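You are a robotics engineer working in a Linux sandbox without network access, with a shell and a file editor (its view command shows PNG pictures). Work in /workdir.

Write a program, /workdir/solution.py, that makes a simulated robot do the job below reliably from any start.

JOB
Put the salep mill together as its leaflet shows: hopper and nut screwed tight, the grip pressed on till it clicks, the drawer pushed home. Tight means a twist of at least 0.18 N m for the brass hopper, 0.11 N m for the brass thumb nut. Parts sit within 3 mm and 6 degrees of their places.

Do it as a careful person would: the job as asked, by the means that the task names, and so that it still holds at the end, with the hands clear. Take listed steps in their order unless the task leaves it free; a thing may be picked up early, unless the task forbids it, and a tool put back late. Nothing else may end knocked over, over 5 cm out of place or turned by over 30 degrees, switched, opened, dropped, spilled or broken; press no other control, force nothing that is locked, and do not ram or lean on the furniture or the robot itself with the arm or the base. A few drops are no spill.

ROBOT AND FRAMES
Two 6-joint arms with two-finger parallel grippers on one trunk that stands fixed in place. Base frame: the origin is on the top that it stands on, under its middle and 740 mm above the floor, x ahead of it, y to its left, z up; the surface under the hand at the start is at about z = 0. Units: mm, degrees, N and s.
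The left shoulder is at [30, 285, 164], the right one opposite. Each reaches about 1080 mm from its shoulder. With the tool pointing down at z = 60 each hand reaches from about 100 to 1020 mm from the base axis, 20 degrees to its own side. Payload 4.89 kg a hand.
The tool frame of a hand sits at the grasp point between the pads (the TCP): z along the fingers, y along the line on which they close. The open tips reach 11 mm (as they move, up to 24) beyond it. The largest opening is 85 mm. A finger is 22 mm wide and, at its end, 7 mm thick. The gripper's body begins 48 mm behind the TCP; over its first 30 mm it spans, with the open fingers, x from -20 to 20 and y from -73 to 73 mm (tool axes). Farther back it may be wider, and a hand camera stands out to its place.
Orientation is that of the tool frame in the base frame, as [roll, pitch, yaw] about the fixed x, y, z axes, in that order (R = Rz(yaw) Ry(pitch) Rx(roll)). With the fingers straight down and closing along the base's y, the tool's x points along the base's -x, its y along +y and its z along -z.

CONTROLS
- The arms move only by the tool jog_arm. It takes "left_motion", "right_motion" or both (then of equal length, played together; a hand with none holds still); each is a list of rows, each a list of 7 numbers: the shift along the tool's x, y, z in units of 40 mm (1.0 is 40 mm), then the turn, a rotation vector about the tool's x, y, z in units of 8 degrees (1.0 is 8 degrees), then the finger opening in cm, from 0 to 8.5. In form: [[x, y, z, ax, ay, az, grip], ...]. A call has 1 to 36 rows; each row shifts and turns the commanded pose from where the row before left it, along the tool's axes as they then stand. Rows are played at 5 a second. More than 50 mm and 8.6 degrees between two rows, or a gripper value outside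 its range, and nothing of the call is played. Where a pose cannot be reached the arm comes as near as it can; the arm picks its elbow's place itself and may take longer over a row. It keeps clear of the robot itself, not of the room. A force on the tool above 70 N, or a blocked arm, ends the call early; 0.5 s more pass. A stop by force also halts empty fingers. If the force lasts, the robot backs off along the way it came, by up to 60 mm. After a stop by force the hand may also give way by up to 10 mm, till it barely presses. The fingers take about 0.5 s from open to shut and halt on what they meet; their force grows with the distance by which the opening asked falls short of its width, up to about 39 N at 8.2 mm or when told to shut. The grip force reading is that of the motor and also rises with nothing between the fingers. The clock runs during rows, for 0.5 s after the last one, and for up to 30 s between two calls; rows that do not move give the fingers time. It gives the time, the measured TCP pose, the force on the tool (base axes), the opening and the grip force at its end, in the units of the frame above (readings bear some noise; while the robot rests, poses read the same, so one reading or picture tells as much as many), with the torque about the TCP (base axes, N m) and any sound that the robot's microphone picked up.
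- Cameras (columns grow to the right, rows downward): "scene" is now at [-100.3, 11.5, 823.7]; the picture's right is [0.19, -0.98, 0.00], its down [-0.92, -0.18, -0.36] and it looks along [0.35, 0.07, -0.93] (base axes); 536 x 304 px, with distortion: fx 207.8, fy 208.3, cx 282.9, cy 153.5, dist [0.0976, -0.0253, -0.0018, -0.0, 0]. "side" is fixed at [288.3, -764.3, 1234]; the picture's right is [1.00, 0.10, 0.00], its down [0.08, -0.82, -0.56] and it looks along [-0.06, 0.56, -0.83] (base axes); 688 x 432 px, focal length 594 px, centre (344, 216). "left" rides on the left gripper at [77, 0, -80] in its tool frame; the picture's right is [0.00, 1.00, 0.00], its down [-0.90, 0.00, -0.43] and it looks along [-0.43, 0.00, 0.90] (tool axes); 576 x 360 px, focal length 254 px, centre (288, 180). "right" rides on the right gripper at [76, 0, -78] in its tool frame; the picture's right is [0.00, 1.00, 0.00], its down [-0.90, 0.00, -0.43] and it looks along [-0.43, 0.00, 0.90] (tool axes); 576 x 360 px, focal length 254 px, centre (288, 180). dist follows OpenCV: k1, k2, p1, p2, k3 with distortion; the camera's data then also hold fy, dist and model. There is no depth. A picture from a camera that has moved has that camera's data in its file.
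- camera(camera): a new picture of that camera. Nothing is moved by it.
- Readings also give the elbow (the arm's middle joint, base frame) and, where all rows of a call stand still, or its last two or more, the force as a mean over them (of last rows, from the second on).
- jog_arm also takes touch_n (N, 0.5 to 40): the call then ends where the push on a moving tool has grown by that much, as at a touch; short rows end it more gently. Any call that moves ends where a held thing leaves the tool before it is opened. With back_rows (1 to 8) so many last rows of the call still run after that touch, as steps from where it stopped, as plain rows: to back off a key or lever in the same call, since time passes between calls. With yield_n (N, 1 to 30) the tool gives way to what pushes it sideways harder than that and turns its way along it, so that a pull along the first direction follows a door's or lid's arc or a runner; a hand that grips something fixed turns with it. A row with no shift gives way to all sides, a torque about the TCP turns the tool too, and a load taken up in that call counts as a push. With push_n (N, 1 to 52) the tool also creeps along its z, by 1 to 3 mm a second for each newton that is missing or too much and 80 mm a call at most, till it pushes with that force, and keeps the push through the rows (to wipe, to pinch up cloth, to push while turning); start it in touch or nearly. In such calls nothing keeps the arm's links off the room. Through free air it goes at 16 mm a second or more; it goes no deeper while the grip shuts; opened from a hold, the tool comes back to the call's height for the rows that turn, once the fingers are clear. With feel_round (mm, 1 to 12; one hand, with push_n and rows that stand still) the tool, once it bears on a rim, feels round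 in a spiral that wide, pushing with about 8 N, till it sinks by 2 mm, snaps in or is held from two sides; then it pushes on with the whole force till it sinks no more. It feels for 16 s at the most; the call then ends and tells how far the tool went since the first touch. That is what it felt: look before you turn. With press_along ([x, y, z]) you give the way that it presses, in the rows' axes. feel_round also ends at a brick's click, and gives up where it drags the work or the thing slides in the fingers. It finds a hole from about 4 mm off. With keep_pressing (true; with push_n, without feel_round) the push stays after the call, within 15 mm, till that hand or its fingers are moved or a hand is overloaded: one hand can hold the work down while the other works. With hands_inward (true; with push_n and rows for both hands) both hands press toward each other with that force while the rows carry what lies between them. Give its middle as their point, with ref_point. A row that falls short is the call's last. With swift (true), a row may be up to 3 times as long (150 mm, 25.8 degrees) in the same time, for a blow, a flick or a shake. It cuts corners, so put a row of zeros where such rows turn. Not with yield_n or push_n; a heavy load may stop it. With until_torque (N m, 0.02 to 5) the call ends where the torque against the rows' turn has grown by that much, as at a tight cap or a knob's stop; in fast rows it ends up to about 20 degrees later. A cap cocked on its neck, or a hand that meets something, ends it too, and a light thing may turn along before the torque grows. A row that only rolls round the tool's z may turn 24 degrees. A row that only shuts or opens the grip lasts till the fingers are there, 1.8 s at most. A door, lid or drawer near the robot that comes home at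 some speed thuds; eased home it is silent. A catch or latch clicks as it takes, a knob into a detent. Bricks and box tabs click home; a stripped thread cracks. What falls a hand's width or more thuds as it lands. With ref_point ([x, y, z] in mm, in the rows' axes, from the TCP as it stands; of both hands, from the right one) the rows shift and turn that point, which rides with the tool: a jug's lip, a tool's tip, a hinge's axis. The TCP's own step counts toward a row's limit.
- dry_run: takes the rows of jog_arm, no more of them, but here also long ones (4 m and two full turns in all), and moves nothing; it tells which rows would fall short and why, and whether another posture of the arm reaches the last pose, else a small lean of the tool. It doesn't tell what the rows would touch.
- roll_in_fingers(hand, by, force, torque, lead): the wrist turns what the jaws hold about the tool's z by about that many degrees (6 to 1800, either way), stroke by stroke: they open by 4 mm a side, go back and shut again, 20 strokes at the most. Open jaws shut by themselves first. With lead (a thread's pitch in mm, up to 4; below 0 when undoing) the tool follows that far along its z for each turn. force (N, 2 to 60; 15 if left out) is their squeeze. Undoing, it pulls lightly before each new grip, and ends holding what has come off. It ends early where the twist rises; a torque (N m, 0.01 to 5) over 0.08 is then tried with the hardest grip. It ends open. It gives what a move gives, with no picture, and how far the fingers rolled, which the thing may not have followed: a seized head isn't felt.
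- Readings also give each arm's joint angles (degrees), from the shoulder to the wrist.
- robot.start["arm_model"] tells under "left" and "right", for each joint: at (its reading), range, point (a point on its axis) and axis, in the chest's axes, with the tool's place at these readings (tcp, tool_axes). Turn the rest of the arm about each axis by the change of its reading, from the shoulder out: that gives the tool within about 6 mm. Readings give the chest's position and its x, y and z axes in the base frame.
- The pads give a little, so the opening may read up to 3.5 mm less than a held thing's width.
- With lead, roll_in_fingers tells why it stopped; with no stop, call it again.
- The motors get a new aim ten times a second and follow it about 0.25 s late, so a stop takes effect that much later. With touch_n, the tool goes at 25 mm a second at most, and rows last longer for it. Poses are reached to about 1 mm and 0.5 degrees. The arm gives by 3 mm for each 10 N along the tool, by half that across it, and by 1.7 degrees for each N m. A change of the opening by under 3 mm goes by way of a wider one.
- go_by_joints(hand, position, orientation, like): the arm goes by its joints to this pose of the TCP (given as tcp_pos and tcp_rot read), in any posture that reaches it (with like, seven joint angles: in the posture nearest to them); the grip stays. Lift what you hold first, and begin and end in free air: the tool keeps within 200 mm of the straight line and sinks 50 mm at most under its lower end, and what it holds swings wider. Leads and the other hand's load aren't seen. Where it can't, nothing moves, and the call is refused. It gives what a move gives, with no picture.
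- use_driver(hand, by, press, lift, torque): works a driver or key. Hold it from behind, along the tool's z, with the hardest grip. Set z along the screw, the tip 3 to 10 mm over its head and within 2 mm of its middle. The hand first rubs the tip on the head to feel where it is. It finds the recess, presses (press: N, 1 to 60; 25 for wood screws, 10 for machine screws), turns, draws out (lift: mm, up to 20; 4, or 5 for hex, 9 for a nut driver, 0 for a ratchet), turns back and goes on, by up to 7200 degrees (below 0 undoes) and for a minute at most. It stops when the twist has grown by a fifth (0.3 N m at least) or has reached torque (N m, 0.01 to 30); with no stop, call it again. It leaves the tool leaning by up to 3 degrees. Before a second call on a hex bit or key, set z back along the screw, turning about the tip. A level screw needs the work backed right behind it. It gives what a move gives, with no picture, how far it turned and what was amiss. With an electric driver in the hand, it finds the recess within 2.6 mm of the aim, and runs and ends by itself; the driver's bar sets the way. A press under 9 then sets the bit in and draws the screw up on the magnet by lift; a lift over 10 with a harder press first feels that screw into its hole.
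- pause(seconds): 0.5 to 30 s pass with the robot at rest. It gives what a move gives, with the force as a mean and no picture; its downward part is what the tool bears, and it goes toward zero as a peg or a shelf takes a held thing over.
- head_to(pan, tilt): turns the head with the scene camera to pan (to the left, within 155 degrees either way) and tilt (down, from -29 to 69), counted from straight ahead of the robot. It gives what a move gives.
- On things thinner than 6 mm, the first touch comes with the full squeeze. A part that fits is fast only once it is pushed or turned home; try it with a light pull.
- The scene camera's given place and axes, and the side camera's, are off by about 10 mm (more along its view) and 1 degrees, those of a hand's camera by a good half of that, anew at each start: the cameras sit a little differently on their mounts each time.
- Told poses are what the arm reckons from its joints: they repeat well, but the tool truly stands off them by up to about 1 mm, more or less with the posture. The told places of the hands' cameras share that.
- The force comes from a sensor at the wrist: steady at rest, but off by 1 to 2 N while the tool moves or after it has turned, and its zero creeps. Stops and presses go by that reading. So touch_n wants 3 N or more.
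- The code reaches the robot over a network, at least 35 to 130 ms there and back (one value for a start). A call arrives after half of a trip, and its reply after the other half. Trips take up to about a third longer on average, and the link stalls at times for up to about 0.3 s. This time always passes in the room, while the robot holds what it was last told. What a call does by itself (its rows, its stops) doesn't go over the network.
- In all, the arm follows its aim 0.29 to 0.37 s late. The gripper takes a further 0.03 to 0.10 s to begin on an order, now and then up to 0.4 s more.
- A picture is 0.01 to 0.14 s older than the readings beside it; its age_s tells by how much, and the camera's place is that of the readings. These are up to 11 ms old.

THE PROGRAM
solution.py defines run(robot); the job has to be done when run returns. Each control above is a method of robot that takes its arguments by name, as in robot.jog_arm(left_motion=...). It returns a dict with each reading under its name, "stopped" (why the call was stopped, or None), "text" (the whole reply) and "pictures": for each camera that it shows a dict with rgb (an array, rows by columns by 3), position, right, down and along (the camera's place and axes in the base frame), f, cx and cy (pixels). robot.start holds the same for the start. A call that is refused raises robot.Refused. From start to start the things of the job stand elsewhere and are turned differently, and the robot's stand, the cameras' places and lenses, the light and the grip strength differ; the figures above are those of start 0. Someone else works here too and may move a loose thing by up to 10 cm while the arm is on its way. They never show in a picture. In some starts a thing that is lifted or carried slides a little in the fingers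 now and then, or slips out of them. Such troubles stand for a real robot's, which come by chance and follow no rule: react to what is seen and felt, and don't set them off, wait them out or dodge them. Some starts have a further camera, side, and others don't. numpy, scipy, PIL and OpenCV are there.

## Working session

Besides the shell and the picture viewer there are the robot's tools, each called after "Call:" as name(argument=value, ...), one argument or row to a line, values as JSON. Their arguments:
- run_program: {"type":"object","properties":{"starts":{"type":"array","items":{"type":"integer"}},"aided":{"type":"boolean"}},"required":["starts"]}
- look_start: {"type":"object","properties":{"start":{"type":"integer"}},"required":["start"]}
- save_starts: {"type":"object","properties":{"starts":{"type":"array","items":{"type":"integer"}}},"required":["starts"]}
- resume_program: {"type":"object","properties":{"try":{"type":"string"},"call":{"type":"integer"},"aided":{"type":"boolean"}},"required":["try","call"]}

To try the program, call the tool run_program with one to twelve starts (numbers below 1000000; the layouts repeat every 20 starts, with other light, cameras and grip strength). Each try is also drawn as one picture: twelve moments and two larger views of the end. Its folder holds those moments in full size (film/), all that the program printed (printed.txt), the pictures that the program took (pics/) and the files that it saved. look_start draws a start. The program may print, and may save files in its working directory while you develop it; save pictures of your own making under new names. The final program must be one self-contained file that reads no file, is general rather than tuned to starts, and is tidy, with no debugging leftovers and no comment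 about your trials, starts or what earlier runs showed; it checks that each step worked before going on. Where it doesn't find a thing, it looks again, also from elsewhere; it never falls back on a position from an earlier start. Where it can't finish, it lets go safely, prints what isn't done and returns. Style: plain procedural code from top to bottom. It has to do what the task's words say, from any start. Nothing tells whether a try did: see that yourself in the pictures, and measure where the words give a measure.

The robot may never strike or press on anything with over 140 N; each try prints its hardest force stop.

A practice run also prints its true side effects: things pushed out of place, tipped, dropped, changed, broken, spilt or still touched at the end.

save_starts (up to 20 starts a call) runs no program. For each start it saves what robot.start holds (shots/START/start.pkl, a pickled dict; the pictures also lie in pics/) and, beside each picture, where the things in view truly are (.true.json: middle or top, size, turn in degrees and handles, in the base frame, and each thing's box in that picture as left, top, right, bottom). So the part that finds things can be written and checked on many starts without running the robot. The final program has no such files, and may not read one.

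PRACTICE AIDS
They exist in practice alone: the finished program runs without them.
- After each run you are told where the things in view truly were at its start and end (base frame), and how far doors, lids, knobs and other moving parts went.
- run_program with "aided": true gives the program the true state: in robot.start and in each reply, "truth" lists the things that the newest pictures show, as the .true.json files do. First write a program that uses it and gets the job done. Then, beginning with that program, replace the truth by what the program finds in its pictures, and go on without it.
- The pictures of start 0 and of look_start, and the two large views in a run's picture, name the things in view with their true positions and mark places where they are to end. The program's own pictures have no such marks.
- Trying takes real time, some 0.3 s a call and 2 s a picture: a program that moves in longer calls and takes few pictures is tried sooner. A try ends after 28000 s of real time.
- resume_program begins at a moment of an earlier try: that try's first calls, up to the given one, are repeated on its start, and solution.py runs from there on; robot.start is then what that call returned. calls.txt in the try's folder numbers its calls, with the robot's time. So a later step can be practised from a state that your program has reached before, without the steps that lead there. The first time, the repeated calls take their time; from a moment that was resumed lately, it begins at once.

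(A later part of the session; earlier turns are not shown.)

```bash
cd /workdir && cat src/c_fit.py src/d_find.py
```

```text
# ---------------------------------------------------------------- fitting outlines to the hand cameras' pictures

HANDS = ("left", "right")
NOMINAL_MOUNT = shift(77, 0, -80) @ turn(0, -25.52, 0) @ turn(0, 0, 90)
OPPONENT = np.array([[1 / 3, 1.5, 0], [1 / 3, -1.5, 1], [1 / 3, 0, -1]], np.float32)
mounts = {hand: NOMINAL_MOUNT for hand in HANDS}


def camera_pose(view):
    return view["tool"] @ mounts[view["hand"]]


def project(view, in_camera, points):
    q = apply(in_camera, points)
    return q[..., :2] / np.maximum(q[..., 2:], 1.0) * view["f"] + view["centre"]


def sample(image, uv, how=cv2.INTER_LINEAR):
    uv = uv.astype(np.float32)
    return cv2.remap(image, uv[..., 0], uv[..., 1], how, borderMode=cv2.BORDER_REPLICATE)


def in_sight(view, in_camera, points, blockers):
    """Which points lie in the picture with no arm and no blocker (thing, pose in the camera's frame) before them."""
    uv, rays, balls = project(view, in_camera, points), apply(in_camera, points), view["arms"]
    along = np.clip(unit(rays) @ balls[:, :3].T, 0, np.linalg.norm(rays, axis=1, keepdims=True))
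    missed = np.linalg.norm(along[..., None] * unit(rays)[:, None] - balls[:, :3], axis=2) > balls[:, 3]
    free = (uv > 3).all(axis=1) & (uv < 2 * view["centre"] - 3).all(axis=1) & missed.all(axis=1)
    for thing, pose in blockers:
        back = inv(pose)
        free[free] = ~hidden(thing, apply(back @ in_camera, points[free]), back[:3, 3])
    return free


def blockers_of(view, others=()):
    """The fingers, what they hold and the given (name, pose) things, as the camera sees them."""
    in_tool = [("finger", pose) for pose in pad_poses(view["opening"])] + view["held"]
    return ([(THINGS[name], inv(mounts[view["hand"]]) @ pose) for name, pose in in_tool]
            + [(THINGS[name], inv(camera_pose(view)) @ pose) for name, pose in others])


def shown_edges(view, in_camera, thing, blockers):
    shown = outline(thing, inv(in_camera)[:3, 3])
    return shown[in_sight(view, in_camera, thing["point"][shown], blockers)]


def edge_normals(view, in_camera, thing, shown):
    uv = project(view, in_camera, thing["point"][shown])
    ahead = project(view, in_camera, thing["point"][shown] + 0.01 * thing["along"][shown])
    return uv, unit((ahead - uv)[:, ::-1] * [1, -1])


def nearest_edges(view, uv, normal, reach):
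    """For each point: how many pixels off along its normal the likeliest edge is, and how plain it is (0 to 1)."""
    steps = np.arange(-reach - 1, reach + 1.01, 0.5)
    line = uv[:, None] + steps[:, None] * normal[:, None]
    across = (normal[:, ::-1] * [1, -1])[:, None]
    colours = sum(sample(view["image"], line + k * across, cv2.INTER_CUBIC) for k in (-1, 0, 1))
    slope = np.linalg.norm((colours[:, 2:] - colours[:, :-2]) / colours.mean(axis=1, keepdims=True) @ OPPONENT, axis=2)
    slope = ndimage.gaussian_filter1d(slope, 0.8, axis=1)
    before, here, after = slope[:, :-2], slope[:, 1:-1], slope[:, 2:]
    plain = ((here >= before) & (here > after)) * here ** 2 / (here ** 2 + 0.05 ** 2)
    offset = steps[2:-2] + 0.25 * (before - after) / np.minimum(before - 2 * here + after, -1e-9)
    best = np.arange(len(uv)), (plain * np.sqrt(here) * np.exp(-2 * (steps[2:-2] / reach) ** 2)).argmax(axis=1)
    return np.where(plain[best] > 0, offset[best], 0), plain[best]


def met(offset, plain):
    return plain * np.exp(-(offset / 0.9) ** 2)


def align(sights, spread, reaches):
    """Find the numbers x, expected within +-spread, that lay outlines on the pictures' edges.

    A sight is (thing, view, blockers, place); place(x) is the thing's pose in the camera's frame.
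    Returns x and, for each sight, the share of its outline that met an edge and its number of points.
    """
    x, stiffness = np.zeros(len(spread)), 4 / np.square(spread)
    shown, result = [None] * len(sights), np.zeros((len(sights), 2))
    for k, reach in enumerate(reaches):
        rows = []
        for i, (thing, view, blockers, place) in enumerate(sights):
            pose = place(x)
            if k in (0, len(reaches) // 2):
                shown[i] = shown_edges(view, pose, thing, blockers)
            if len(shown[i]) < 5:
                result[i] = 0
                continue
            uv, normal = edge_normals(view, pose, thing, shown[i])
            offset, plain = nearest_edges(view, uv, normal, reach)
            slopes = [((project(view, place(x + step), thing["point"][shown[i]]) - uv) * normal).sum(axis=1) * 1e3
                      for step in 1e-3 * np.eye(len(x))]
            rows.append(np.column_stack(slopes + [offset, plain]))
            result[i] = met(offset, plain).mean(), len(plain)
        if not rows:
            break
        rows = np.vstack(rows)
        slopes, offset, plain = rows[:, :-2], rows[:, -2], rows[:, -1]
        step = np.zeros(len(x))
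        for _ in range(5):
            weight = plain / (1 + ((offset - slopes @ step) / max(0.4, reach / 4)) ** 2)
            step = np.linalg.solve(slopes.T @ (slopes * weight[:, None]) + np.diag(stiffness),
                                   slopes.T @ (weight * offset) - stiffness * x)
        x = x + step
    return x, result


def fit(name, pose, views, spread, reaches=(6, 4, 3, 2, 2), others=()):
    """Refine a thing's pose (spread: of its shift and turn, base axes). Returns it and how well it fits."""
    thing = THINGS[name]
    sights = [(thing, view, blockers_of(view, others),
               lambda x, back=inv(camera_pose(view)): back @ nudged(pose, x, thing["middle"])) for view in views]
    x, result = align(sights, spread, reaches)
    return nudged(pose, x, thing["middle"]), result[:, 0] @ result[:, 1] / (result[:, 1].sum() + 5)


def fit_mount(hand, box, views):
    """Refine how the camera sits on the hand, from the box seen from several sides. Returns the box and its fits."""
    old = mounts[hand]

    def mount(x):
        return old @ shift(*x[:3]) @ turn(*x[3:6])

    sights = [(THINGS["box"], view, blockers_of(view),
               lambda x, tool=view["tool"]: inv(tool @ mount(x)) @ nudged(box, x[6:])) for view in views]
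    x, result = align(sights, [3, 3, 5, 0.5, 0.5, 0.5, 10, 10, 0.01, 0.01, 0.01, 5], (10, 8, 6, 4, 3, 2, 2, 2))
    mounts[hand] = mount(x)
    return nudged(box, x[6:]), result[:, 0]


# ---------------------------------------------------------------- finding things in the pictures

DIRECTIONS = 12
SHADES = {  # ranges of brightness, warmth and redness, against the white of the table
    WALNUT: [(-2.0, -0.6), (0.12, 0.8), (0.035, 0.3)], WOOD: [(-1.4, 0.1), (0.38, 0.82), (-0.06, 0.06)],
    BRASS: [(-2.0, 1.0), (0.8, 4.0), (-1.0, -0.02)], STEEL: [(-1.4, -0.2), (-0.2, 0.42), (-0.06, 0.05)],
    IRON: [(-4.0, -0.75), (-0.3, 0.18), (-0.1, 0.06)], PALE: [(-0.8, 1.0), (-0.12, 0.16), (-0.05, 0.04)]}


def clues(view, shrink=1):
    """Two stacks of maps: how plainly an edge of each direction passes by, and how much a pixel is of each stuff."""
    if shrink not in view["clues"]:
        small = cv2.resize(view["image"], None, fx=1 / shrink, fy=1 / shrink, interpolation=cv2.INTER_AREA)
        tones = np.log(cv2.GaussianBlur(small, (0, 0), 0.9 if shrink == 1 else 0.6))
        du, dv = (cv2.Sobel(tones @ OPPONENT, -1, k, 1 - k) / 8 for k in (1, 0))
        uu, uv, vv = ((a * b).sum(axis=2) for a, b in ((du, du), (du, dv), (dv, dv)))
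        power, angle = np.hypot(uu - vv, 2 * uv), np.arctan2(2 * uv, uu - vv)
        plain = power / (power + 0.02 ** 2) * (power / (cv2.dilate(power, np.ones((3, 3))) + 1e-9))
        edges = [cv2.GaussianBlur(cv2.dilate(plain * np.exp(3.5 * (np.cos(angle - 2 * np.pi * k / DIRECTIONS) - 1)),
                                             np.ones((3, 3))), (0, 0), 1.0) for k in range(DIRECTIONS)]
        pixels = tones[::3, ::3].reshape(-1, 3)
        tones -= np.median(pixels[pixels[:, 2] >= np.percentile(pixels[:, 2], 85)], axis=0)
        tones = tones @ np.array([[0, 1, 0.64], [1, 0, -1], [0, -1, 0.36]], np.float32)
        stuffs = [np.clip(np.minimum(tones - low, high - tones) / [0.4, 0.14, 0.04] + 0.5, 0, 1).prod(axis=2)
                  for low, high in (np.transpose(SHADES[stuff]) for stuff in sorted(SHADES))]
        view["clues"][shrink] = (np.array([e - cv2.blur(e, (25, 25)) for e in edges], np.float16),
                                 np.array(stuffs, np.float16))
    return view["clues"][shrink]


def open_blocks(view):
    """Which blocks of 8 x 8 pixels the fingers and what they hold leave free."""
    if "open" not in view:
        v, u = np.mgrid[4:view["image"].shape[0]:8, 4:view["image"].shape[1]:8]
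        far = 400 * np.c_[(np.c_[u.ravel(), v.ravel()] - 0.5 - view["centre"]) / view["f"], np.ones(u.size)]
        free = in_sight(view, np.eye(4), far, blockers_of(view)).reshape(u.shape)
        view["open"] = ndimage.binary_erosion(free, border_value=1)
    return view["open"]


def read_maps(view, maps, layers, points):
    """What the maps hold where points (camera's frame) show, and whether they do."""
    rows, columns = view["image"].shape[:2]
    u, v = ((points[..., k] / np.maximum(points[..., 2], 1) * view["f"] + float(view["centre"][k] + 0.5)).astype(np.int32)
            for k in (0, 1))
    shown = (u >= 0) & (u < columns) & (v >= 0) & (v < rows)
    u, v, shrink = u * shown, v * shown, rows // maps.shape[1]
    shown &= open_blocks(view)[v >> 3, u >> 3]
    return maps[layers, v // shrink, u // shrink].astype(np.float32) * shown, shown


def thinned(items, count):
    return items[np.linspace(0, len(items) - 1, count).astype(int)]


@functools.lru_cache(maxsize=None)
def sketch(name, direction):
    """The numbers of a few edge points and skin points that show from a direction."""
    thing, eye = THINGS[name], THINGS[name]["middle"] + 350 * unit(direction)
    skin = np.random.default_rng(0).permutation(len(thing["skin"]))[:120]
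    return thinned(outline(thing, eye), 64), thinned(skin[~hidden(thing, thing["skin"][skin], eye)], 24)


def best_views(views, points, others, count=4):
    """The views that show most of some points, and from nearest by."""
    worth = [in_sight(view, inv(camera_pose(view)), points, blockers_of(view, others)).mean()
             / (300 + np.linalg.norm(camera_pose(view)[:3, 3] - points[0])) for view in views]
    return [views[k] for k in np.argsort(worth)[::-1][:count] if worth[k] > 0]


def likeness(name, stances, spots, views, others):
    """How much the pictures look like the thing, for each stance (rows) shifted to each of some near spots."""
    thing, sums = THINGS[name], np.zeros((4, len(stances), len(spots)))
    middles = spots + apply(stances[0], thing["middle"])
    for view in best_views(views, thinned(spots, 20) + apply(stances[0], thinned(thing["skin"], 20)), others):
        back = inv(camera_pose(view))
        free = in_sight(view, back, middles, blockers_of(view, others)) | (thing["radius"] > 100)
        if not free.any():
            continue
        poses = back @ shift(*spots.mean(axis=0)) @ stances
        ways = np.rint(4 * unit(inv(poses)[:, :3, 3] - thing["middle"])).astype(int)
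        lines, dots = map(np.array, zip(*[sketch(name, tuple(way)) for way in ways]))
        point, along, skin = (p @ poses[:, :3, :3].transpose(0, 2, 1)
                              for p in (thing["point"][lines], thing["along"][lines], thing["skin"][dots]))
        normal = np.cross(point + poses[:, None, :3, 3], along)
        layer = np.rint(np.arctan2(normal[..., 1], normal[..., 0]) / np.pi * DIRECTIONS).astype(np.int32) % DIRECTIONS
        moved = poses[:, None, None, :3, 3] + ((spots[free] - spots.mean(axis=0)) @ back[:3, :3].T)[:, None]
        pixel = np.linalg.norm(apply(poses[0], thing["middle"])) / view["f"]
        maps = clues(view, int(np.clip(round((2.4 if thing["radius"] > 100 else 1.6) / pixel), 1, 4)))
        for k, (layers, p) in enumerate(((layer, point), (thing["stuff"][dots].astype(np.int32) - 1, skin))):
            found = read_maps(view, maps[k], layers[:, None], p[:, None].astype(np.float32) + moved.astype(np.float32))
            sums[2 * k:2 * k + 2, :, free] += np.mean(found, axis=3)
    return sums[0] / (sums[1] + 0.3) * (0.25 + sums[2] / (sums[3] + 0.1))


def likely_spots(name, height, views, others, near, pitch):
    """The spots of the table round which the pictures show the thing's main colour at a height over the ground."""
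    thing, spots = THINGS[name], np.moveaxis(np.mgrid[-100:720:pitch, -620:680:pitch, 0:1][..., 0], 0, -1).astype(float)
    stuff = int(np.bincount(thing["stuff"][thing["skin"][:, 2] > 0.6 * thing["middle"][2]]).argmax())
    wanted = np.ones(spots.shape[:2], bool) if near is None else np.linalg.norm(spots[..., :2] - near[0][:2], axis=-1) < near[1]
    points, likely = spots[wanted], np.zeros(wanted.shape)
    points[:, 2] = height + ground(points) * (name in PARTS)
    share, shown = np.swapaxes([read_maps(view, clues(view)[1], stuff - 1, apply(inv(camera_pose(view)), points))
                                for view in views], 0, 1)
    tinted = share.max(axis=0) > 0.4
    for k, view in enumerate(views):
        shown[k, tinted] *= in_sight(view, inv(camera_pose(view)), points[tinted], blockers_of(view, others))
    likely[wanted] = ((share - 0.42) * shown).sum(axis=0)
    return spots[wanted & (ndimage.maximum_filter(likely, 1 + 2 * int(np.ceil(0.22 * min(thing["radius"], 110) / pitch))) > 0.05)]


def guesses(name, lean, views, others, near=None):
    """The few likeliest (likeness, pose) of a thing in a given lean, by a sweep over the table or near a point."""
    stances = np.array(stances_of(name, lean))
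    spots = likely_spots(name, apply(stances[0], THINGS[name]["middle"])[2] + 4, views, others, near, 4 if name in PARTS else 6)
    if name in PARTS:
        spots = np.unique(np.vstack([spots + np.outer(ground(spots + (x, y, 0)), UP) for x, y in arc(20, 0, 300, 6)]), axis=0)
    tiles = (spots[:, :2] // 90) @ [1, 100]
    found = []
    for tile in np.unique(tiles):
        here = spots[tiles == tile]
        scores = likeness(name, stances, here, views, others)
        for _ in range(3):
            stance, spot = np.unravel_index(scores.argmax(), scores.shape)
            found.append((scores[stance, spot], shift(*here[spot]) @ stances[stance]))
            alike = np.abs(stances[:, :3, :3] - stances[stance, :3, :3]).max(axis=(1, 2)) < 0.6
            scores[np.ix_(alike, np.linalg.norm(here - here[spot], axis=1) < 18)] = -1
    return likeliest([guess for guess in found if not overlaps(name, guess[1], others)], 5)


def likeliest(found, count):
    found = sorted(found, key=lambda guess: -guess[0])
    return [guess for guess in found[:count] if guess[0] > 0.7 * found[0][0] > 0]


def stances_of(name, lean):
    """The thing resting on the table with its middle over the origin, in a given lean and each likely heading."""
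    thing, leaning = THINGS[name], turn(*lean)
    if name == "box":
        yaws = heading(world.get(name, np.eye(4))[:, 0]) + np.arange(-42, 48, 6)
    elif name not in PARTS:
        yaws = range(-30, 31, 3)
    else:
        yaws = [0] if name in ROUND and abs(leaning[2, 2]) > 0.99 else range(0, 360, 10)
    stance = shift(*-apply(leaning, thing["middle"])[:2], -apply(leaning, thing["point"])[:, 2].min()) @ leaning
    return [turn(z=yaw) @ stance for yaw in yaws]


def colour_match(name, pose, views, others):
    """How well the thing's visible skin has its colours in the pictures, each of its stuffs counting alike."""
    thing, stuffs = THINGS[name], np.unique(THINGS[name]["stuff"])
    rng, sums = np.random.default_rng(0), np.zeros((len(stuffs), 2))
    for view, (k, stuff) in itertools.product(views, enumerate(stuffs)):
        in_camera = inv(camera_pose(view)) @ pose
        dots = rng.permutation(thing["skin"][thing["stuff"] == stuff])[:100]
        dots = dots[in_sight(view, in_camera, dots, blockers_of(view, others) + [(thing, in_camera)])]
        sums[k] += np.sum(read_maps(view, clues(view)[1], int(stuff) - 1, apply(in_camera, dots)), axis=1)
    weights = np.minimum(sums[:, 1], 10)
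    return weights @ (sums[:, 0] / (sums[:, 1] + 1)) / (weights.sum() + 0.1)


# ---------------------------------------------------------------- where things are

world = {}      # name -> where each loose thing was last seen
lost = {}       # name -> the point round which to look for a thing that is not where it was
mill = {}       # name -> pose in the box's frame of each part that is fitted; these then belong to the box's shape
BOARDS = ("left board", "right board")
UPRIGHT, OVERTURNED = [(0, 0, 0)], [(0, 90, 0), (180, 0, 0)]
FALLEN = dict(drawer=OVERTURNED + [(-90, 0, 0)], spindle=[(0, 96.5, 0)], ring=[(90, 0, 0), (180, 0, 0)],
              hopper=OVERTURNED, cover=[(180, 0, 0), (0, 148, 0)], crank=[(95, 0, 0), (-95, 0, 0), (0, 169, 0)],
              nut=[(0, 90, 0), (0, 141, 0)], grip=OVERTURNED)
ASKEW = {name: [(0, 180, 0)] + [(x, y, 0) for lean in range(30, 180, 30)
                                for x, y in arc(lean, 90, 405, 8 if name in ("drawer", "crank") else 1)] for name in PARTS}
FLIPS = [(0, 0, 0), (180, 0, 0), (0, 180, 0), (0, 0, 180)]
FLOORS = [("left board", (135, 100), 10.0), ("right board", (135, 100), 10.0), ("box", 69.6, 21.6), ("box", 52.5, 70.0)]
FLAT, LEANING = [4, 4, 0.05, 0.05, 0.05, 8], [4, 4, 4, 8, 8, 8]
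STILL, FOUND, SURE = 0.27, 0.38, 0.5    # the least match for a thing where it is expected, elsewhere, and beyond doubt


def around(*but):
    return [(name, pose) for name, pose in world.items() if name not in but]


def ground(points, but=None):
    """The height of the table, a board or the box under each point."""
    heights = np.zeros(np.shape(points)[:-1])
    for name, half, height in FLOORS:
        if name in world and name != but:
            heights = np.where((np.abs(apply(inv(world[name]), points)[..., :2]) < half).all(axis=-1), height, heights)
    return heights


def resting(name, pose):
    """The pose set down on the ground, and level if it is nearly so."""
    middle = THINGS[name]["middle"]
    if tilt(pose) < 30:
        pose = shift(*apply(pose, middle)) @ turn(z=heading(pose[:, 0])) @ shift(*-middle)
    floor = ground(apply(pose, middle)) if name in PARTS else 0.0
    return shift(z=floor - apply(pose, THINGS[name]["point"])[:, 2].min()) @ pose


def tipped(name, pose):
    """The pose leant over till its middle is as low as the ground under it allows."""
    middle = THINGS[name]["middle"]
    points = apply(pose, THINGS[name]["point"])
    x, y, _ = np.radians(points - apply(pose, middle)).T
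    lift, roll, pitch = linprog([1, 0, 0], -np.c_[np.ones(len(x)), y, -x], points[:, 2] - ground(points),
                                bounds=[(None, None), (-20, 20), (-20, 20)]).x
    return nudged(pose, np.array([0, 0, lift, roll, pitch, 0]), middle)


def sunken(name, pose):
    """By how much more than a fit's usual error the thing would reach into the ground."""
    points = apply(pose, THINGS[name]["point"])
    return max(0.0, np.percentile(ground(points) - points[:, 2], 97) - 2)


def overlaps(name, pose, others):
    """Whether the thing would stand within one of the others."""
    points = apply(pose, thinned(THINGS[name]["skin"], 80))
    for other, place in others:
        local, middle, half = apply(inv(place), points), THINGS[other]["middle"], np.ptp(THINGS[other]["skin"], axis=0) / 2
        within, from_axis = (np.abs(local - middle) < half).all(axis=1), np.hypot(*local.T[:2])
        if other == "box":
            within &= (from_axis < 29) | (points[:, 2] < ground(points) - 3)
        elif other == "leaflet":
            within &= local[:, 2] < 1.73 * (local[:, 0] + 92)
        if other not in BOARDS and (within & ((other not in ROUND) | (from_axis < half[1]))).mean() > 0.15:
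            return True
    return False


def match(name, pose, views, others):
    """How well a pose agrees with the pictures, from 0 to 1; of a part's edges, those of the worst direction count."""
    thing, sums = THINGS[name], np.array([0.0, 2.0])
    for view in views:
        in_camera = inv(camera_pose(view)) @ pose
        shown = shown_edges(view, in_camera, thing, blockers_of(view, others))
        if len(shown) >= 5:
            uv, normal = edge_normals(view, in_camera, thing, shown)
            offset, plain = nearest_edges(view, uv, normal, 2)
            weights = (normal @ arc(1, 0, 165, DIRECTIONS).T) ** (4 if name in PARTS else 0)
            sums += len(shown) * np.array([(met(offset, plain) @ weights / (weights.sum(axis=0) + 2)).min(), 1])
    return sums[0] / sums[1] * (0.5 + 0.5 * min(1.0, colour_match(name, pose, views, others) / 0.6))


def best_turn(name, pose, views, others, angles):
    """The thing turned about its own z axis to whichever of the angles matches best."""
    return max((pose @ turn(z=angle) for angle in angles), key=lambda turned: match(name, turned, views, others))


def by_lugs(pose, views, others):
    """The ring turned to where the pictures show the two sides and the end of its lugs."""
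    height, votes = np.full(180, 9.6 if pose[2, 2] > 0 else 3.9), np.zeros(180)
    dots = np.array([np.c_[arc(r, 0, 358, 180), height] for r in (21, 22, 23, 25.5)])
    for view in views:
        in_camera = inv(camera_pose(view)) @ pose
        shown = ndimage.minimum_filter1d(in_sight(view, in_camera, dots[0], blockers_of(view, others + [("ring", pose)])), 3, mode="wrap")
        tones = np.log(np.maximum(sample(view["image"], project(view, in_camera, dots), cv2.INTER_CUBIC), 12)) @ OPPONENT
        side = shown * np.linalg.norm((np.roll(tones, 1, axis=1) - np.roll(tones, -1, axis=1))[:3].mean(axis=0), axis=1)
        end = ndimage.uniform_filter1d(np.linalg.norm(tones[2] - tones[3], axis=1), 9, mode="wrap")
        votes += np.cbrt(np.roll(side, 6) * np.roll(side, -6) * end)
    votes = ndimage.gaussian_filter1d(votes[:90] + votes[90:], 1, mode="wrap")
    return pose @ turn(z=2 * np.argmax(votes * (1 + 0.3 * (np.abs(wrap(np.arange(90), 90)) < 4))))


def best_of(found):
    """The best of some (pose, match); a thing is taken to have fallen over only if that is plainly likelier."""
    return max(found, key=lambda one: one[1] - 0.06 * (tilt(one[0]) > 30), default=(np.eye(4), 0.0))


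def refine(name, guess, views):
    """Fit a guess as resting flat, as leaning where it may be propped up, and end for end. Returns pose and match."""
    thing, others = THINGS[name], around(name)
    views = best_views(views, apply(guess, thinned(thing["skin"], 30)), others)
    if not views:
        return guess, 0.0
    distance = min(np.linalg.norm(camera_pose(view)[:3, 3] - apply(guess, thing["middle"])) for view in views)
    reaches = (8, 6, 4, 3, 2, 2) if distance < 260 or thing["radius"] > 100 else (5, 4, 3, 2, 2)
    points, flat = apply(guess, thing["point"]), resting(name, guess)
    pose, score = fit(name, flat, views, FLAT, reaches, others)
    if name in PARTS and (np.ptp(ground(1.25 * points - 0.25 * points.mean(axis=0))) > 0 or max(tilt(guess), *apart(guess, flat)) > 1):
        leanings = [fit(name, fit(name, start, views, LEANING, reaches, others)[0], views, LEANING, reaches[1:], others)
                    for start in (guess, tipped(name, guess), tipped(name, pose))]
        leaning, better = max(leanings, key=lambda found: found[1] - sunken(name, found[0]) / 50)
        if better - sunken(name, leaning) / 50 > score + 0.03:
            pose = leaning
    twins, halfway = [], shift(z=thing["middle"][2])
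    for flip in FLIPS[:4 if name == "drawer" else 2 if tilt(pose) > 30 else 1]:
        twin = pose @ halfway @ turn(*flip) @ inv(halfway)
        if name == "ring":
            twin = by_lugs(twin, views, others) if abs(twin[2, 2]) > 0.9 else best_turn(name, twin, views, others, range(0, 180, 10))
        twin = fit(name, twin, views, FLAT, (3, 2, 2), others)[0]
        twins.append((twin, match(name, twin, views, others)))
    return best_of(twins)


def locate(name, views, near=None, leans=UPRIGHT):
    """Search the pictures for a thing, all over or near a (point, radius). Returns its likeliest pose and match."""
    found = likeliest([guess for lean in leans for guess in guesses(name, lean, views, around(name), near)], 10)
    return best_of([refine(name, guess, views) for _, guess in found])
```

```bash
cd /workdir && cat src/e_arm.py src/f_move.py src/g_look.py
```

```text
# ---------------------------------------------------------------- the arms and the room that they need

DOWN = np.diag([-1.0, 1.0, -1.0, 1.0])
SIDE, OTHER = dict(left=1, right=-1), dict(left="right", right="left")
UPPER_ARM, FOREARM, WRIST_OFFSET, WRIST, TOOL = 425.0, 392.0, 134.0, 100.0, 242.0
TALLEST_PART = 116.0
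SLACK = 10.0                            # how much wider than a thing the fingers open
MARGIN = np.array([0, 0, 0, 14.0])      # how much farther the robot keeps from itself
CAMERA_POST = np.array([(0, 0, z, 47 if z < 70 else 28) for z in range(0, 600, 22)] + [(42, 0, 72, 27)], float)


def shoulder(hand, swing=0.0):
    return shift(60, 420 * SIDE[hand], 164) @ turn(z=swing)


def pose_at(hand, posture):
    """The tool's pose in a posture: the arm's swing, the wrist's place in the arm's plane and its three angles."""
    swing, out, up, pitch, roll, spin = posture
    return (shoulder(hand, swing) @ shift(out, -SIDE[hand] * WRIST_OFFSET, up) @ turn(y=pitch) @ shift(WRIST)
            @ turn(x=roll) @ turn(z=spin) @ shift(z=-TOOL) @ DOWN)


def posture_at(hand, pose):
    wrist = apply(inv(shoulder(hand)) @ pose, (0, 0, -TOOL))
    swing = heading(wrist) + SIDE[hand] * np.degrees(np.arcsin(min(1.0, WRIST_OFFSET / np.hypot(*wrist[:2]))))
    axes = turn(z=-swing) @ pose @ DOWN
    pitch, roll, spin = heading(axes[[2, 0], 2]), -np.degrees(np.arcsin(axes[1, 2].clip(-1, 1))), heading(axes[1, [1, 0]])
    out, _, up = apply(turn(z=-swing), wrist) - apply(turn(y=pitch), (WRIST, 0, 0))
    return np.array([swing, out, up, pitch, roll, spin])


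def parking(hand):
    return pose_at(hand, (5 * SIDE[hand], 260, 440, 0, 35 * SIDE[hand], 0))


def arm_links(hand, pose):
    """The arm from its foot to its flange, each link as a row of balls (x, y, z, radius)."""
    swing, out, up, pitch = posture_at(hand, pose)[:4]
    span = np.hypot(out, up)
    rise = np.arctan2(up, out) + np.arccos(np.clip((UPPER_ARM ** 2 + span ** 2 - FOREARM ** 2) / (2 * UPPER_ARM * span), -1, 1))
    elbow, wrist = UPPER_ARM * np.array([np.cos(rise), 0, np.sin(rise)]), np.array([out, 0, up])
    inward = np.array([0, -SIDE[hand], 0])
    back, flange = apply(inv(shoulder(hand, swing)) @ pose, [(0, 0, -TOOL - 15), (0, 0, -150)])
    links = [(-150 * UP, 0 * UP, 70), (0 * UP, 160 * inward, 62), (138 * inward, elbow + 138 * inward, 55),
             (elbow + 150 * inward, elbow, 60), (elbow, wrist, 46), (wrist - 15 * inward, wrist + WRIST_OFFSET * inward, 46),
             (wrist + WRIST_OFFSET * inward, back, 46), (back, flange, 43)]
    return [np.c_[apply(shoulder(hand, swing), np.linspace(a, b, count)), np.full(count, radius)]
            for a, b, radius in links for count in [2 + int(np.linalg.norm(b - a) / 35)]]


def hand_boxes(opening, closing=0.0):
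    """Half of the hand as boxes (low and high corner): finger tip, finger, knuckle, palm, body, camera and plug."""
    half, inner, tip, end = opening / 2, (opening - closing) / 2, tip_reach(opening), tip_reach(max(opening - closing, 0))
    return np.array([[(-11, inner, tip - 8), (11, half + 7.5, end)], [(-11, inner, tip - 44), (11, half + 13.5, tip - 7)],
                     [(-20, inner, tip - 60), (20, half + 32, tip - 43)], [(-20, -20, -103), (20, 64 + 0.13 * opening, -48)],
                     [(-38, -20, -150), (38, 38, -95)], [(36, -15, -125), (100, 15, -80)], [(-56, -17, -120), (-31, 17, -82)]])


def hand_corners(opening):
    boxes, ends = hand_boxes(opening), np.array(list(itertools.product((0, 1), repeat=3)))
    corners = boxes[:, ends, range(3)].reshape(-1, 3)
    return np.vstack([corners, corners * [1, -1, 1]])


def box_gaps(boxes, points):
    """How far each point is from the nearest of some boxes or of their mirror images in y."""
    points = np.c_[points[:, 0], np.abs(points[:, 1]), points[:, 2]][:, None]
    beyond = np.maximum(np.maximum(boxes[:, 0] - points, points - boxes[:, 1]), 0)
    return np.sqrt(np.square(beyond).sum(axis=2).min(axis=1))


def ball_gap(these, those):
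    return (cdist(these[:, :3], those[:, :3]) - these[:, 3:] - those[:, 3]).min()


def cloud(things):
    """Points all over some (name, pose) things, without the boards' faces."""
    points = [apply(pose, THINGS[name]["skin"][THINGS[name]["skin"][:, 2] > (12 if name in BOARDS else -1)]) for name, pose in things]
    return np.vstack(points + [[(0, 0, 0)]])


def surroundings(hand, *groups, other_pose=None):
    """What a hand must keep clear of: things, those that it shuts on, and as balls the post, the wall and the other arm."""
    other_pose = parking(OTHER[hand]) if other_pose is None else other_pose
    corners = apply(other_pose, hand_corners(30))
    wall = world["leaflet"][0, 3] + 95 if "leaflet" in world else 630
    balls = [CAMERA_POST, [(wall + 1e5, 0, 0, 1e5)], np.c_[corners, np.full(len(corners), 12)]]
    return [cKDTree(cloud(group)) for group in groups], np.vstack(balls + [link + MARGIN for link in arm_links(OTHER[hand], other_pose)])


def strain(hand, pose, opening, room):
    """How awkward and cramped a pose is; infinite where it is out of reach or the arm would touch something."""
    _, out, up, pitch, roll, spin = posture_at(hand, pose)
    corners = apply(pose, hand_corners(opening))
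    if (out < 20 or not 140 < np.hypot(out, up) < 790 or max(abs(pitch), abs(roll)) > 64 or abs(spin) > 168
            or (corners[:, 2] - ground(corners)).min() < 1.4):
        return np.inf
    (trees, balls), links, boxes, back = room, arm_links(hand, pose), hand_boxes(opening), inv(pose)
    arm, body = np.vstack(links[1:]), np.vstack([balls, np.vstack(links[:5]) + MARGIN])
    gaps = [ball_gap(arm, balls) / 3 - 3, ball_gap(np.vstack(links[5:]), np.vstack(links[:3])) / 3 - 3,
            (box_gaps(boxes, apply(back, body[:, :3])) - body[:, 3]).min() / 3 - 2]
    for tree, fingers in zip(trees, (hand_boxes(opening, SLACK), boxes)):
        points = apply(back, tree.data)
        points = points[(np.abs(points - (20, 0, -60)) < 105).all(axis=1)]
        reach = tree.query(arm[:, :3], distance_upper_bound=100)[0] - arm[:, 3]
        gaps.append(min(box_gaps(fingers, points).min(initial=25), reach.min() - 2))
    if min(gaps) < 0.6:
        return np.inf
    return np.sum(4 / np.minimum(gaps, 25)) + (pitch / 50) ** 2 + (roll / 50) ** 2 + (spin / 170) ** 2 + (out / 650) ** 4


def raised(pose, opening, load=()):
    """The pose, lifted till the hand and its (name, pose) load pass over all that may stand on the table."""
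    points = apply(pose, np.vstack([hand_corners(opening), thinned(cloud(load), 400)]))
    tops = [apply(place, THINGS[name]["point"])[:, 2].max() for name, place in around("leaflet")]
    skyline = np.full(len(points), max(tops + [TALLEST_PART]))
    if "leaflet" in world:
        x, y, _ = apply(inv(world["leaflet"]), points).T
        skyline = np.maximum(skyline, np.clip(1.73 * (x + 103), 0, 270) * (np.abs(y) < 240))
    return shift(z=max(0.0, (skyline + 15 - points[:, 2]).max())) @ pose


# ---------------------------------------------------------------- moving the hands

link = {}       # the robot, its latest readings and the number of clicks that it has heard
aims = {}       # hand -> the pose that it was last told to take
jaws = {}       # hand -> the opening that it was last told to take
held = {}       # hand -> (name, pose in the tool's frame, width) of what it holds
balked = []     # (hand, pose) of the places that did not serve; others are preferred to them


class Setback(Exception):
    """A step went otherwise than planned."""


def call(control, **arguments):
    """Use a control of the robot; returns why it stopped early, or None."""
    link["readings"] = getattr(link["robot"], control)(**arguments)
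    link["clicks"] += len(re.findall("^heard.*(?:snap|click)", link["readings"]["text"], re.MULTILINE))
    return link["readings"]["stopped"]


def tool_pose(hand):
    pose = shift(*link["readings"][hand + "_tcp_pos"])
    pose[:3, :3] = Rotation.from_euler("xyz", link["readings"][hand + "_tcp_rot"], degrees=True).as_matrix()
    return pose


def opening_of(hand):
    return link["readings"][hand + "_opening"]


def twist_on(hand):
    return link["readings"][hand + "_wrist_torque"][2]


def load_of(hand):
    return [held[hand][:2]] if hand in held else []


def rows_between(start, goal, opening, pace):
    """Rows of jog_arm for a straight move, at most pace mm each."""
    way, twist = goal[:3, 3] - start[:3, 3], rotvec(inv(start) @ goal)
    count = max(1, int(np.ceil(max(np.linalg.norm(way) / pace, np.linalg.norm(twist) / 8.4))))
    return [[*((start @ turn(*twist * k / count))[:3, :3].T @ way / count / 40).tolist(),
             *(twist / count / 8).tolist(), float(opening) / 10] for k in range(count)]


def still_rows(hand, count):
    return [[0, 0, 0, 0, 0, 0, float(jaws[hand]) / 10]] * count


def move(hand, *goals, pace=12.0, rest=1, **options):
    """Go straight through the given poses, minding the load; returns why the hand stopped short, or None."""
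    way, stopped = (aims[hand],) + goals, None
    rows = [row for start, goal in zip(way, goals) for row in rows_between(start, goal, jaws[hand], pace)] + still_rows(hand, rest)
    while rows and not stopped:
        stopped, rows = call("jog_arm", **{hand + "_motion": rows[:36]}, **options), rows[36:]
    off, (distance, angle) = inv(way[-1]) @ tool_pose(hand), apart(way[-1], tool_pose(hand))
    if stopped or distance > 2.5 or angle > 1.5:
        aims[hand] = tool_pose(hand)
    else:
        aims[hand] = way[-1] @ shift(*0.4 * off[:3, 3]) @ turn(*0.4 * rotvec(off))
    if hand in held and opening_of(hand) < 0.5 * held[hand][2] - 3:
        name, in_hand, _ = held.pop(hand)
        lost[name] = apply(tool_pose(hand) @ in_hand, (0, 0, 0)) * (1, 1, 0)
        raise Setback(f"the {name} slipped out of the fingers")
    return stopped


def reach(hand, *goals, **options):
    """Move, and make sure that the hand has arrived."""
    stopped = move(hand, *goals, **options)
    if not stopped and max(apart(tool_pose(hand), goals[-1])) > 2.5:
        stopped = move(hand, goals[-1], **options)
    if max(apart(tool_pose(hand), goals[-1])) > 3:
        balked.append((hand, goals[-1]))
        raise Setback(f"the {hand} hand did not get to its place ({stopped or 'out of reach'})")


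def settle(hand, goal, point=(0, 0, 0)):
    """Bring a point of the tool (its own frame) sideways to where it is at the goal, through the joints' play."""
    for within in (0.25, 0.3, 0.35, 0.45):
        miss = apply(tool_pose(hand), point) - apply(goal, point)
        if np.linalg.norm(miss[:2]) < within:
            return
        aims[hand] = shift(*0.3 * np.clip(miss, -1, 1)) @ aims[hand]
        move(hand, goal)


def set_jaws(hand, opening):
    jaws[hand] = min(opening, 85)
    move(hand, rest=3)


def rise(hand):
    """Go straight up till nothing on the table is in the way."""
    above = raised(aims[hand], opening_of(hand), load_of(hand))
    if above[2, 3] > aims[hand][2, 3] + 3:
        move(hand, above, pace=20, rest=0)


def travel(hand, goal, opening=None, alone=True):
    """Go over everything to above a pose, by the arm's own swing and reach; the other hand makes way first."""
    if alone:
        park(OTHER[hand])
    rise(hand)
    if opening is not None and hand not in held:
        jaws[hand] = min(opening, 85)
    width = min(opening_of(hand), jaws[hand] or 85)
    start, end = posture_at(hand, aims[hand]), posture_at(hand, raised(goal, width, load_of(hand)))
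    coarse = [pose_at(hand, posture) for posture in np.linspace(start, end, 9)]
    count = 1 + int(8 * np.max([np.divide(apart(*pair), (36, 8)) for pair in zip(coarse, coarse[1:])]))
    way = [raised(pose_at(hand, posture), width, load_of(hand)) for posture in np.linspace(start, end, count + 1)[1:]]
    reach(hand, *way, pace=40)


def park(hand):
    if max(apart(aims[hand], parking(hand))) > 10:
        travel(hand, parking(hand), alone=False)


# ---------------------------------------------------------------- looking

SURVEYS = ([(430, 330, -70), (280, 260, -30), (280, 160, 30), (280, 260, 120)],     # x, y and yaw of the left hand
           [(360, 330, 60), (440, 220, 100), (280, 160, 90), (280, 160, -120)])
LENS = dict(f=253.5, centre=np.array([287.5, 179.5]))


def view_from(hand, tool, opening):
    """What is known of a hand camera's picture before it is taken."""
    view = dict(LENS, hand=hand, tool=tool, opening=opening, held=load_of(hand), clues={})
    balls = np.vstack(arm_links(hand, tool)[:3] + arm_links(OTHER[hand], aims[OTHER[hand]])[:3] + [CAMERA_POST[:4]])
    balls = balls[balls[:, 2] < 260]
    return dict(view, arms=np.c_[apply(inv(camera_pose(view)), balls[:, :3]), balls[:, 3]])


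def look(hand):
    picture = link["robot"].camera(camera=hand)["pictures"][hand]
    return dict(view_from(hand, tool_pose(hand), opening_of(hand)), image=picture["rgb"].astype(np.float32) + 12,
                f=picture["f"], centre=np.array([picture["cx"], picture["cy"]]) - 0.5)


def staleness(hand, pose, tried):
    """How near a pose is to (hand, pose) places that have been tried."""
    return sum(4 * np.exp(-np.sum(np.divide(apart(pose, place), (60, 40)))) for who, place in tried if who == hand)


def look_at(point, distance, earlier=(), but=()):
    """Take a picture of a point from where nothing hides it, and from elsewhere than the earlier views."""
    points = point + np.vstack([np.c_[arc(18, count=6, last=300), np.zeros(6)], np.zeros(3)])
    tried, choices = balked + [(view["hand"], view["tool"]) for view in earlier], []
    for hand in HANDS:
        room = surroundings(hand, around())
        for yaw, pitch in itertools.product(range(0, 360, 30), (0, -25)):
            pose = shift(*point) @ turn(z=yaw) @ turn(y=pitch) @ DOWN @ shift(0.26 * distance - 77, 0, 80 - distance)
            view = view_from(hand, raised(pose, 60, load_of(hand)), 60)
            shown = in_sight(view, inv(camera_pose(view)), points, blockers_of(view, around(*but))).mean()
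            choices.append((strain(hand, view["tool"], 60, room) + staleness(hand, view["tool"], tried)
                            + 2 * (hand in held) - 8 * shown, hand, pose))
    cost, hand, pose = min(choices, key=lambda choice: choice[0])
    if cost == np.inf:
        return []
    travel(hand, pose, 60)
    return [look(hand)]


def survey(stations):
    views = []
    for hand, (x, y, yaw) in itertools.product(HANDS[::-1], stations):
        travel(hand, shift(x, y * SIDE[hand], 300) @ turn(z=yaw * SIDE[hand]) @ DOWN, 60)
        views.append(look(hand))
    return views


def spot(name, views, near, leans):
    """The likeliest pose of a thing, upright or else in one of its leans, and its match."""
    upright = locate(name, views, near)
    return best_of([upright, locate(name, views, near, leans.get(name, []) if upright[1] < SURE or leans is ASKEW else [])])


def make_sure(name, views, near=None):
    """Find a thing in the views, looking more closely (which adds to the views) where its pose is in doubt."""
    for _ in range(3):
        pose, score = spot(name, views, near, FALLEN)
        if score < 0.5 * FOUND:
            break
        if score < SURE or tilt(pose) > 15:
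            middle, closer = apply(pose, THINGS[name]["middle"]), []
            for _ in range(2):
                closer += look_at(middle, 200, closer or views[-2:], [name])
            views += closer
            pose, score = spot(name, closer, (middle, 30), ASKEW) if closer else (pose, 0.0)
        if score > FOUND:
            world[name] = pose
            lost.pop(name, None)
            break
    return name not in lost


def search(name):
    """If a thing is lost, look for it, first round where it was and then all over the table."""
    if name not in lost:
        return
    point, views = lost[name], []
    for _ in range(2):
        views += look_at(point, 300, views, [name])
        if views and make_sure(name, views, (point, 170)):
            return
    for stations in SURVEYS[::-1]:
        views += survey(stations)
        if make_sure(name, views):
            return
    raise Setback(f"the {name} is nowhere to be seen")


def shown_share(name, view):
    in_camera = inv(camera_pose(view)) @ world[name]
    return in_sight(view, in_camera, thinned(THINGS[name]["skin"], 60), blockers_of(view, around(name))).mean()


def follow(name, view, needed=True):
    """Bring a thing's pose up to date from a picture, if that shows enough of it; returns how far it has moved."""
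    before, middle, shown = world[name], THINGS[name]["middle"], shown_share(name, view) > 0.25
    pose, score = refine(name, before, [view])
    if score < SURE:
        moved, better = locate(name, [view], (apply(before, middle), 130))
        if better > max(score + 0.08, FOUND):
            pose, score, shown = moved, better, True
    if shown and score > STILL:
        spin, unseen = heading((inv(pose) @ before)[:, 0]), name in ROUND or name == "ring" and tilt(pose) > 25
        world[name] = pose @ turn(z=spin if unseen else spin - wrap(spin, 180 if name == "ring" else 360))
    elif shown and needed:
        lost[name] = apply(before, middle)
        balked.append((view["hand"], view["tool"]))
        raise Setback(f"the {name} is not where it was")
    return max(apart(before, world[name]))


def review(view, name):
    """Follow a thing and its neighbours in a picture; returns how far the farthest has moved."""
    moves = [follow(name, view)]
    for other, pose in around(name, "leaflet", *BOARDS):
        if apart(pose, world[name])[0] < 220 and shown_share(other, view) > 0.6 and match(other, pose, [view], around(other)) < FOUND:
            moves.append(follow(other, view, needed=False))
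    return max(moves)


def rough_box(views, near=None):
    """The likeliest pose of the box in single pictures from a camera whose place is not yet well known."""
    found = [(pose, score * colour_match("box", pose, [view], [])) for view in views
             for _, guess in guesses("box", (0, 0, 0), [view], [], near)[:3]
             for pose, score in [fit("box", guess, [view], [10, 10, 15, 0.5, 0.5, 5], (10, 7, 5, 3, 2, 2))]]
    if not found:
        raise Setback("the box is not to be seen")
    return max(found, key=lambda result: result[1])[0]


def calibrate(hand, views):
    """Learn how the camera sits on the hand by looking at the box from three sides. Returns those views."""
    point, close = world["box"][:3, 3] * (1, 1, 0), []
    for yaw, height, aside in ((70, 155, -60), (0, 200, 0), (-70, 155, 60)):
        travel(hand, shift(*point + height * UP) @ turn(z=yaw * SIDE[hand]) @ DOWN @ shift(-20, aside * SIDE[hand]), 30)
        close.append(look(hand))
    poses = [rough_box([view], (point, 50)) for view in close]
    terms = np.vstack([np.c_[np.eye(3)[:, :2], -view["tool"][:3, :3]] for view in close])
    x = np.linalg.lstsq(terms, np.hstack([pose[:3, 3] for pose in poses]), rcond=None)[0]
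    mounts[hand] = shift(*x[2:]) @ mounts[hand]
    world["box"], scores = fit_mount(hand, shift(*x[:2]) @ turn(z=heading(poses[1][:, 0])),
                                     close + [view for view in views if view["hand"] == hand])
    if scores[:3].min() < FOUND:
        raise Setback(f"the {hand} camera's pictures of the box don't agree")
    return close


def face_front(views):
    """Turn the box's frame so that -y is the side with the drawer's opening, where its pale floor shows."""
    floor = np.mgrid[-24:25:8, -47:-34:4, 23:24].reshape(3, -1).T.astype(float)

    def walled(pose):
        sums = np.array([2.0, 5.0])
        for view in views:
            in_camera = inv(camera_pose(view)) @ pose
            dots = floor[in_sight(view, in_camera, floor, blockers_of(view, around("box") + [("box", pose)]))]
            sums += np.sum(read_maps(view, clues(view)[1], WALNUT - 1, apply(in_camera, dots)), axis=1)
        return sums[0] / sums[1]

    for _ in range(4):
        world["box"] = min((world["box"] @ turn(z=angle) for angle in range(0, 360, 90)), key=walled)
        if walled(world["box"]) < 0.2:
            return
        views = views + look_at(apply(world["box"], (0, -58, 23)), 220, views[-2:])


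def take_stock():
    """Find everything on the table, and how the cameras sit on the hands."""
    world.clear()
    mounts.update(left=NOMINAL_MOUNT, right=NOMINAL_MOUNT)
    views = survey(SURVEYS[len(lost) > 0])
    lost.update({name: np.array([300.0, 0, 0]) for name in PARTS})
    world["box"] = rough_box(views)
    for hand in HANDS:
        views += calibrate(hand, views)
    for name, near in (("leaflet", ((600, 0), 200)), ("left board", ((330, 280), 250)), ("right board", ((330, -260), 250))):
        world[name], score = locate(name, views, near)
        if score < 0.5 * FOUND:
            raise Setback(f"the {name} is not to be seen")
    for name in ("hopper", "cover", "drawer", "crank", "grip", "nut", "spindle", "ring"):
        make_sure(name, views)
    face_front(views)
```

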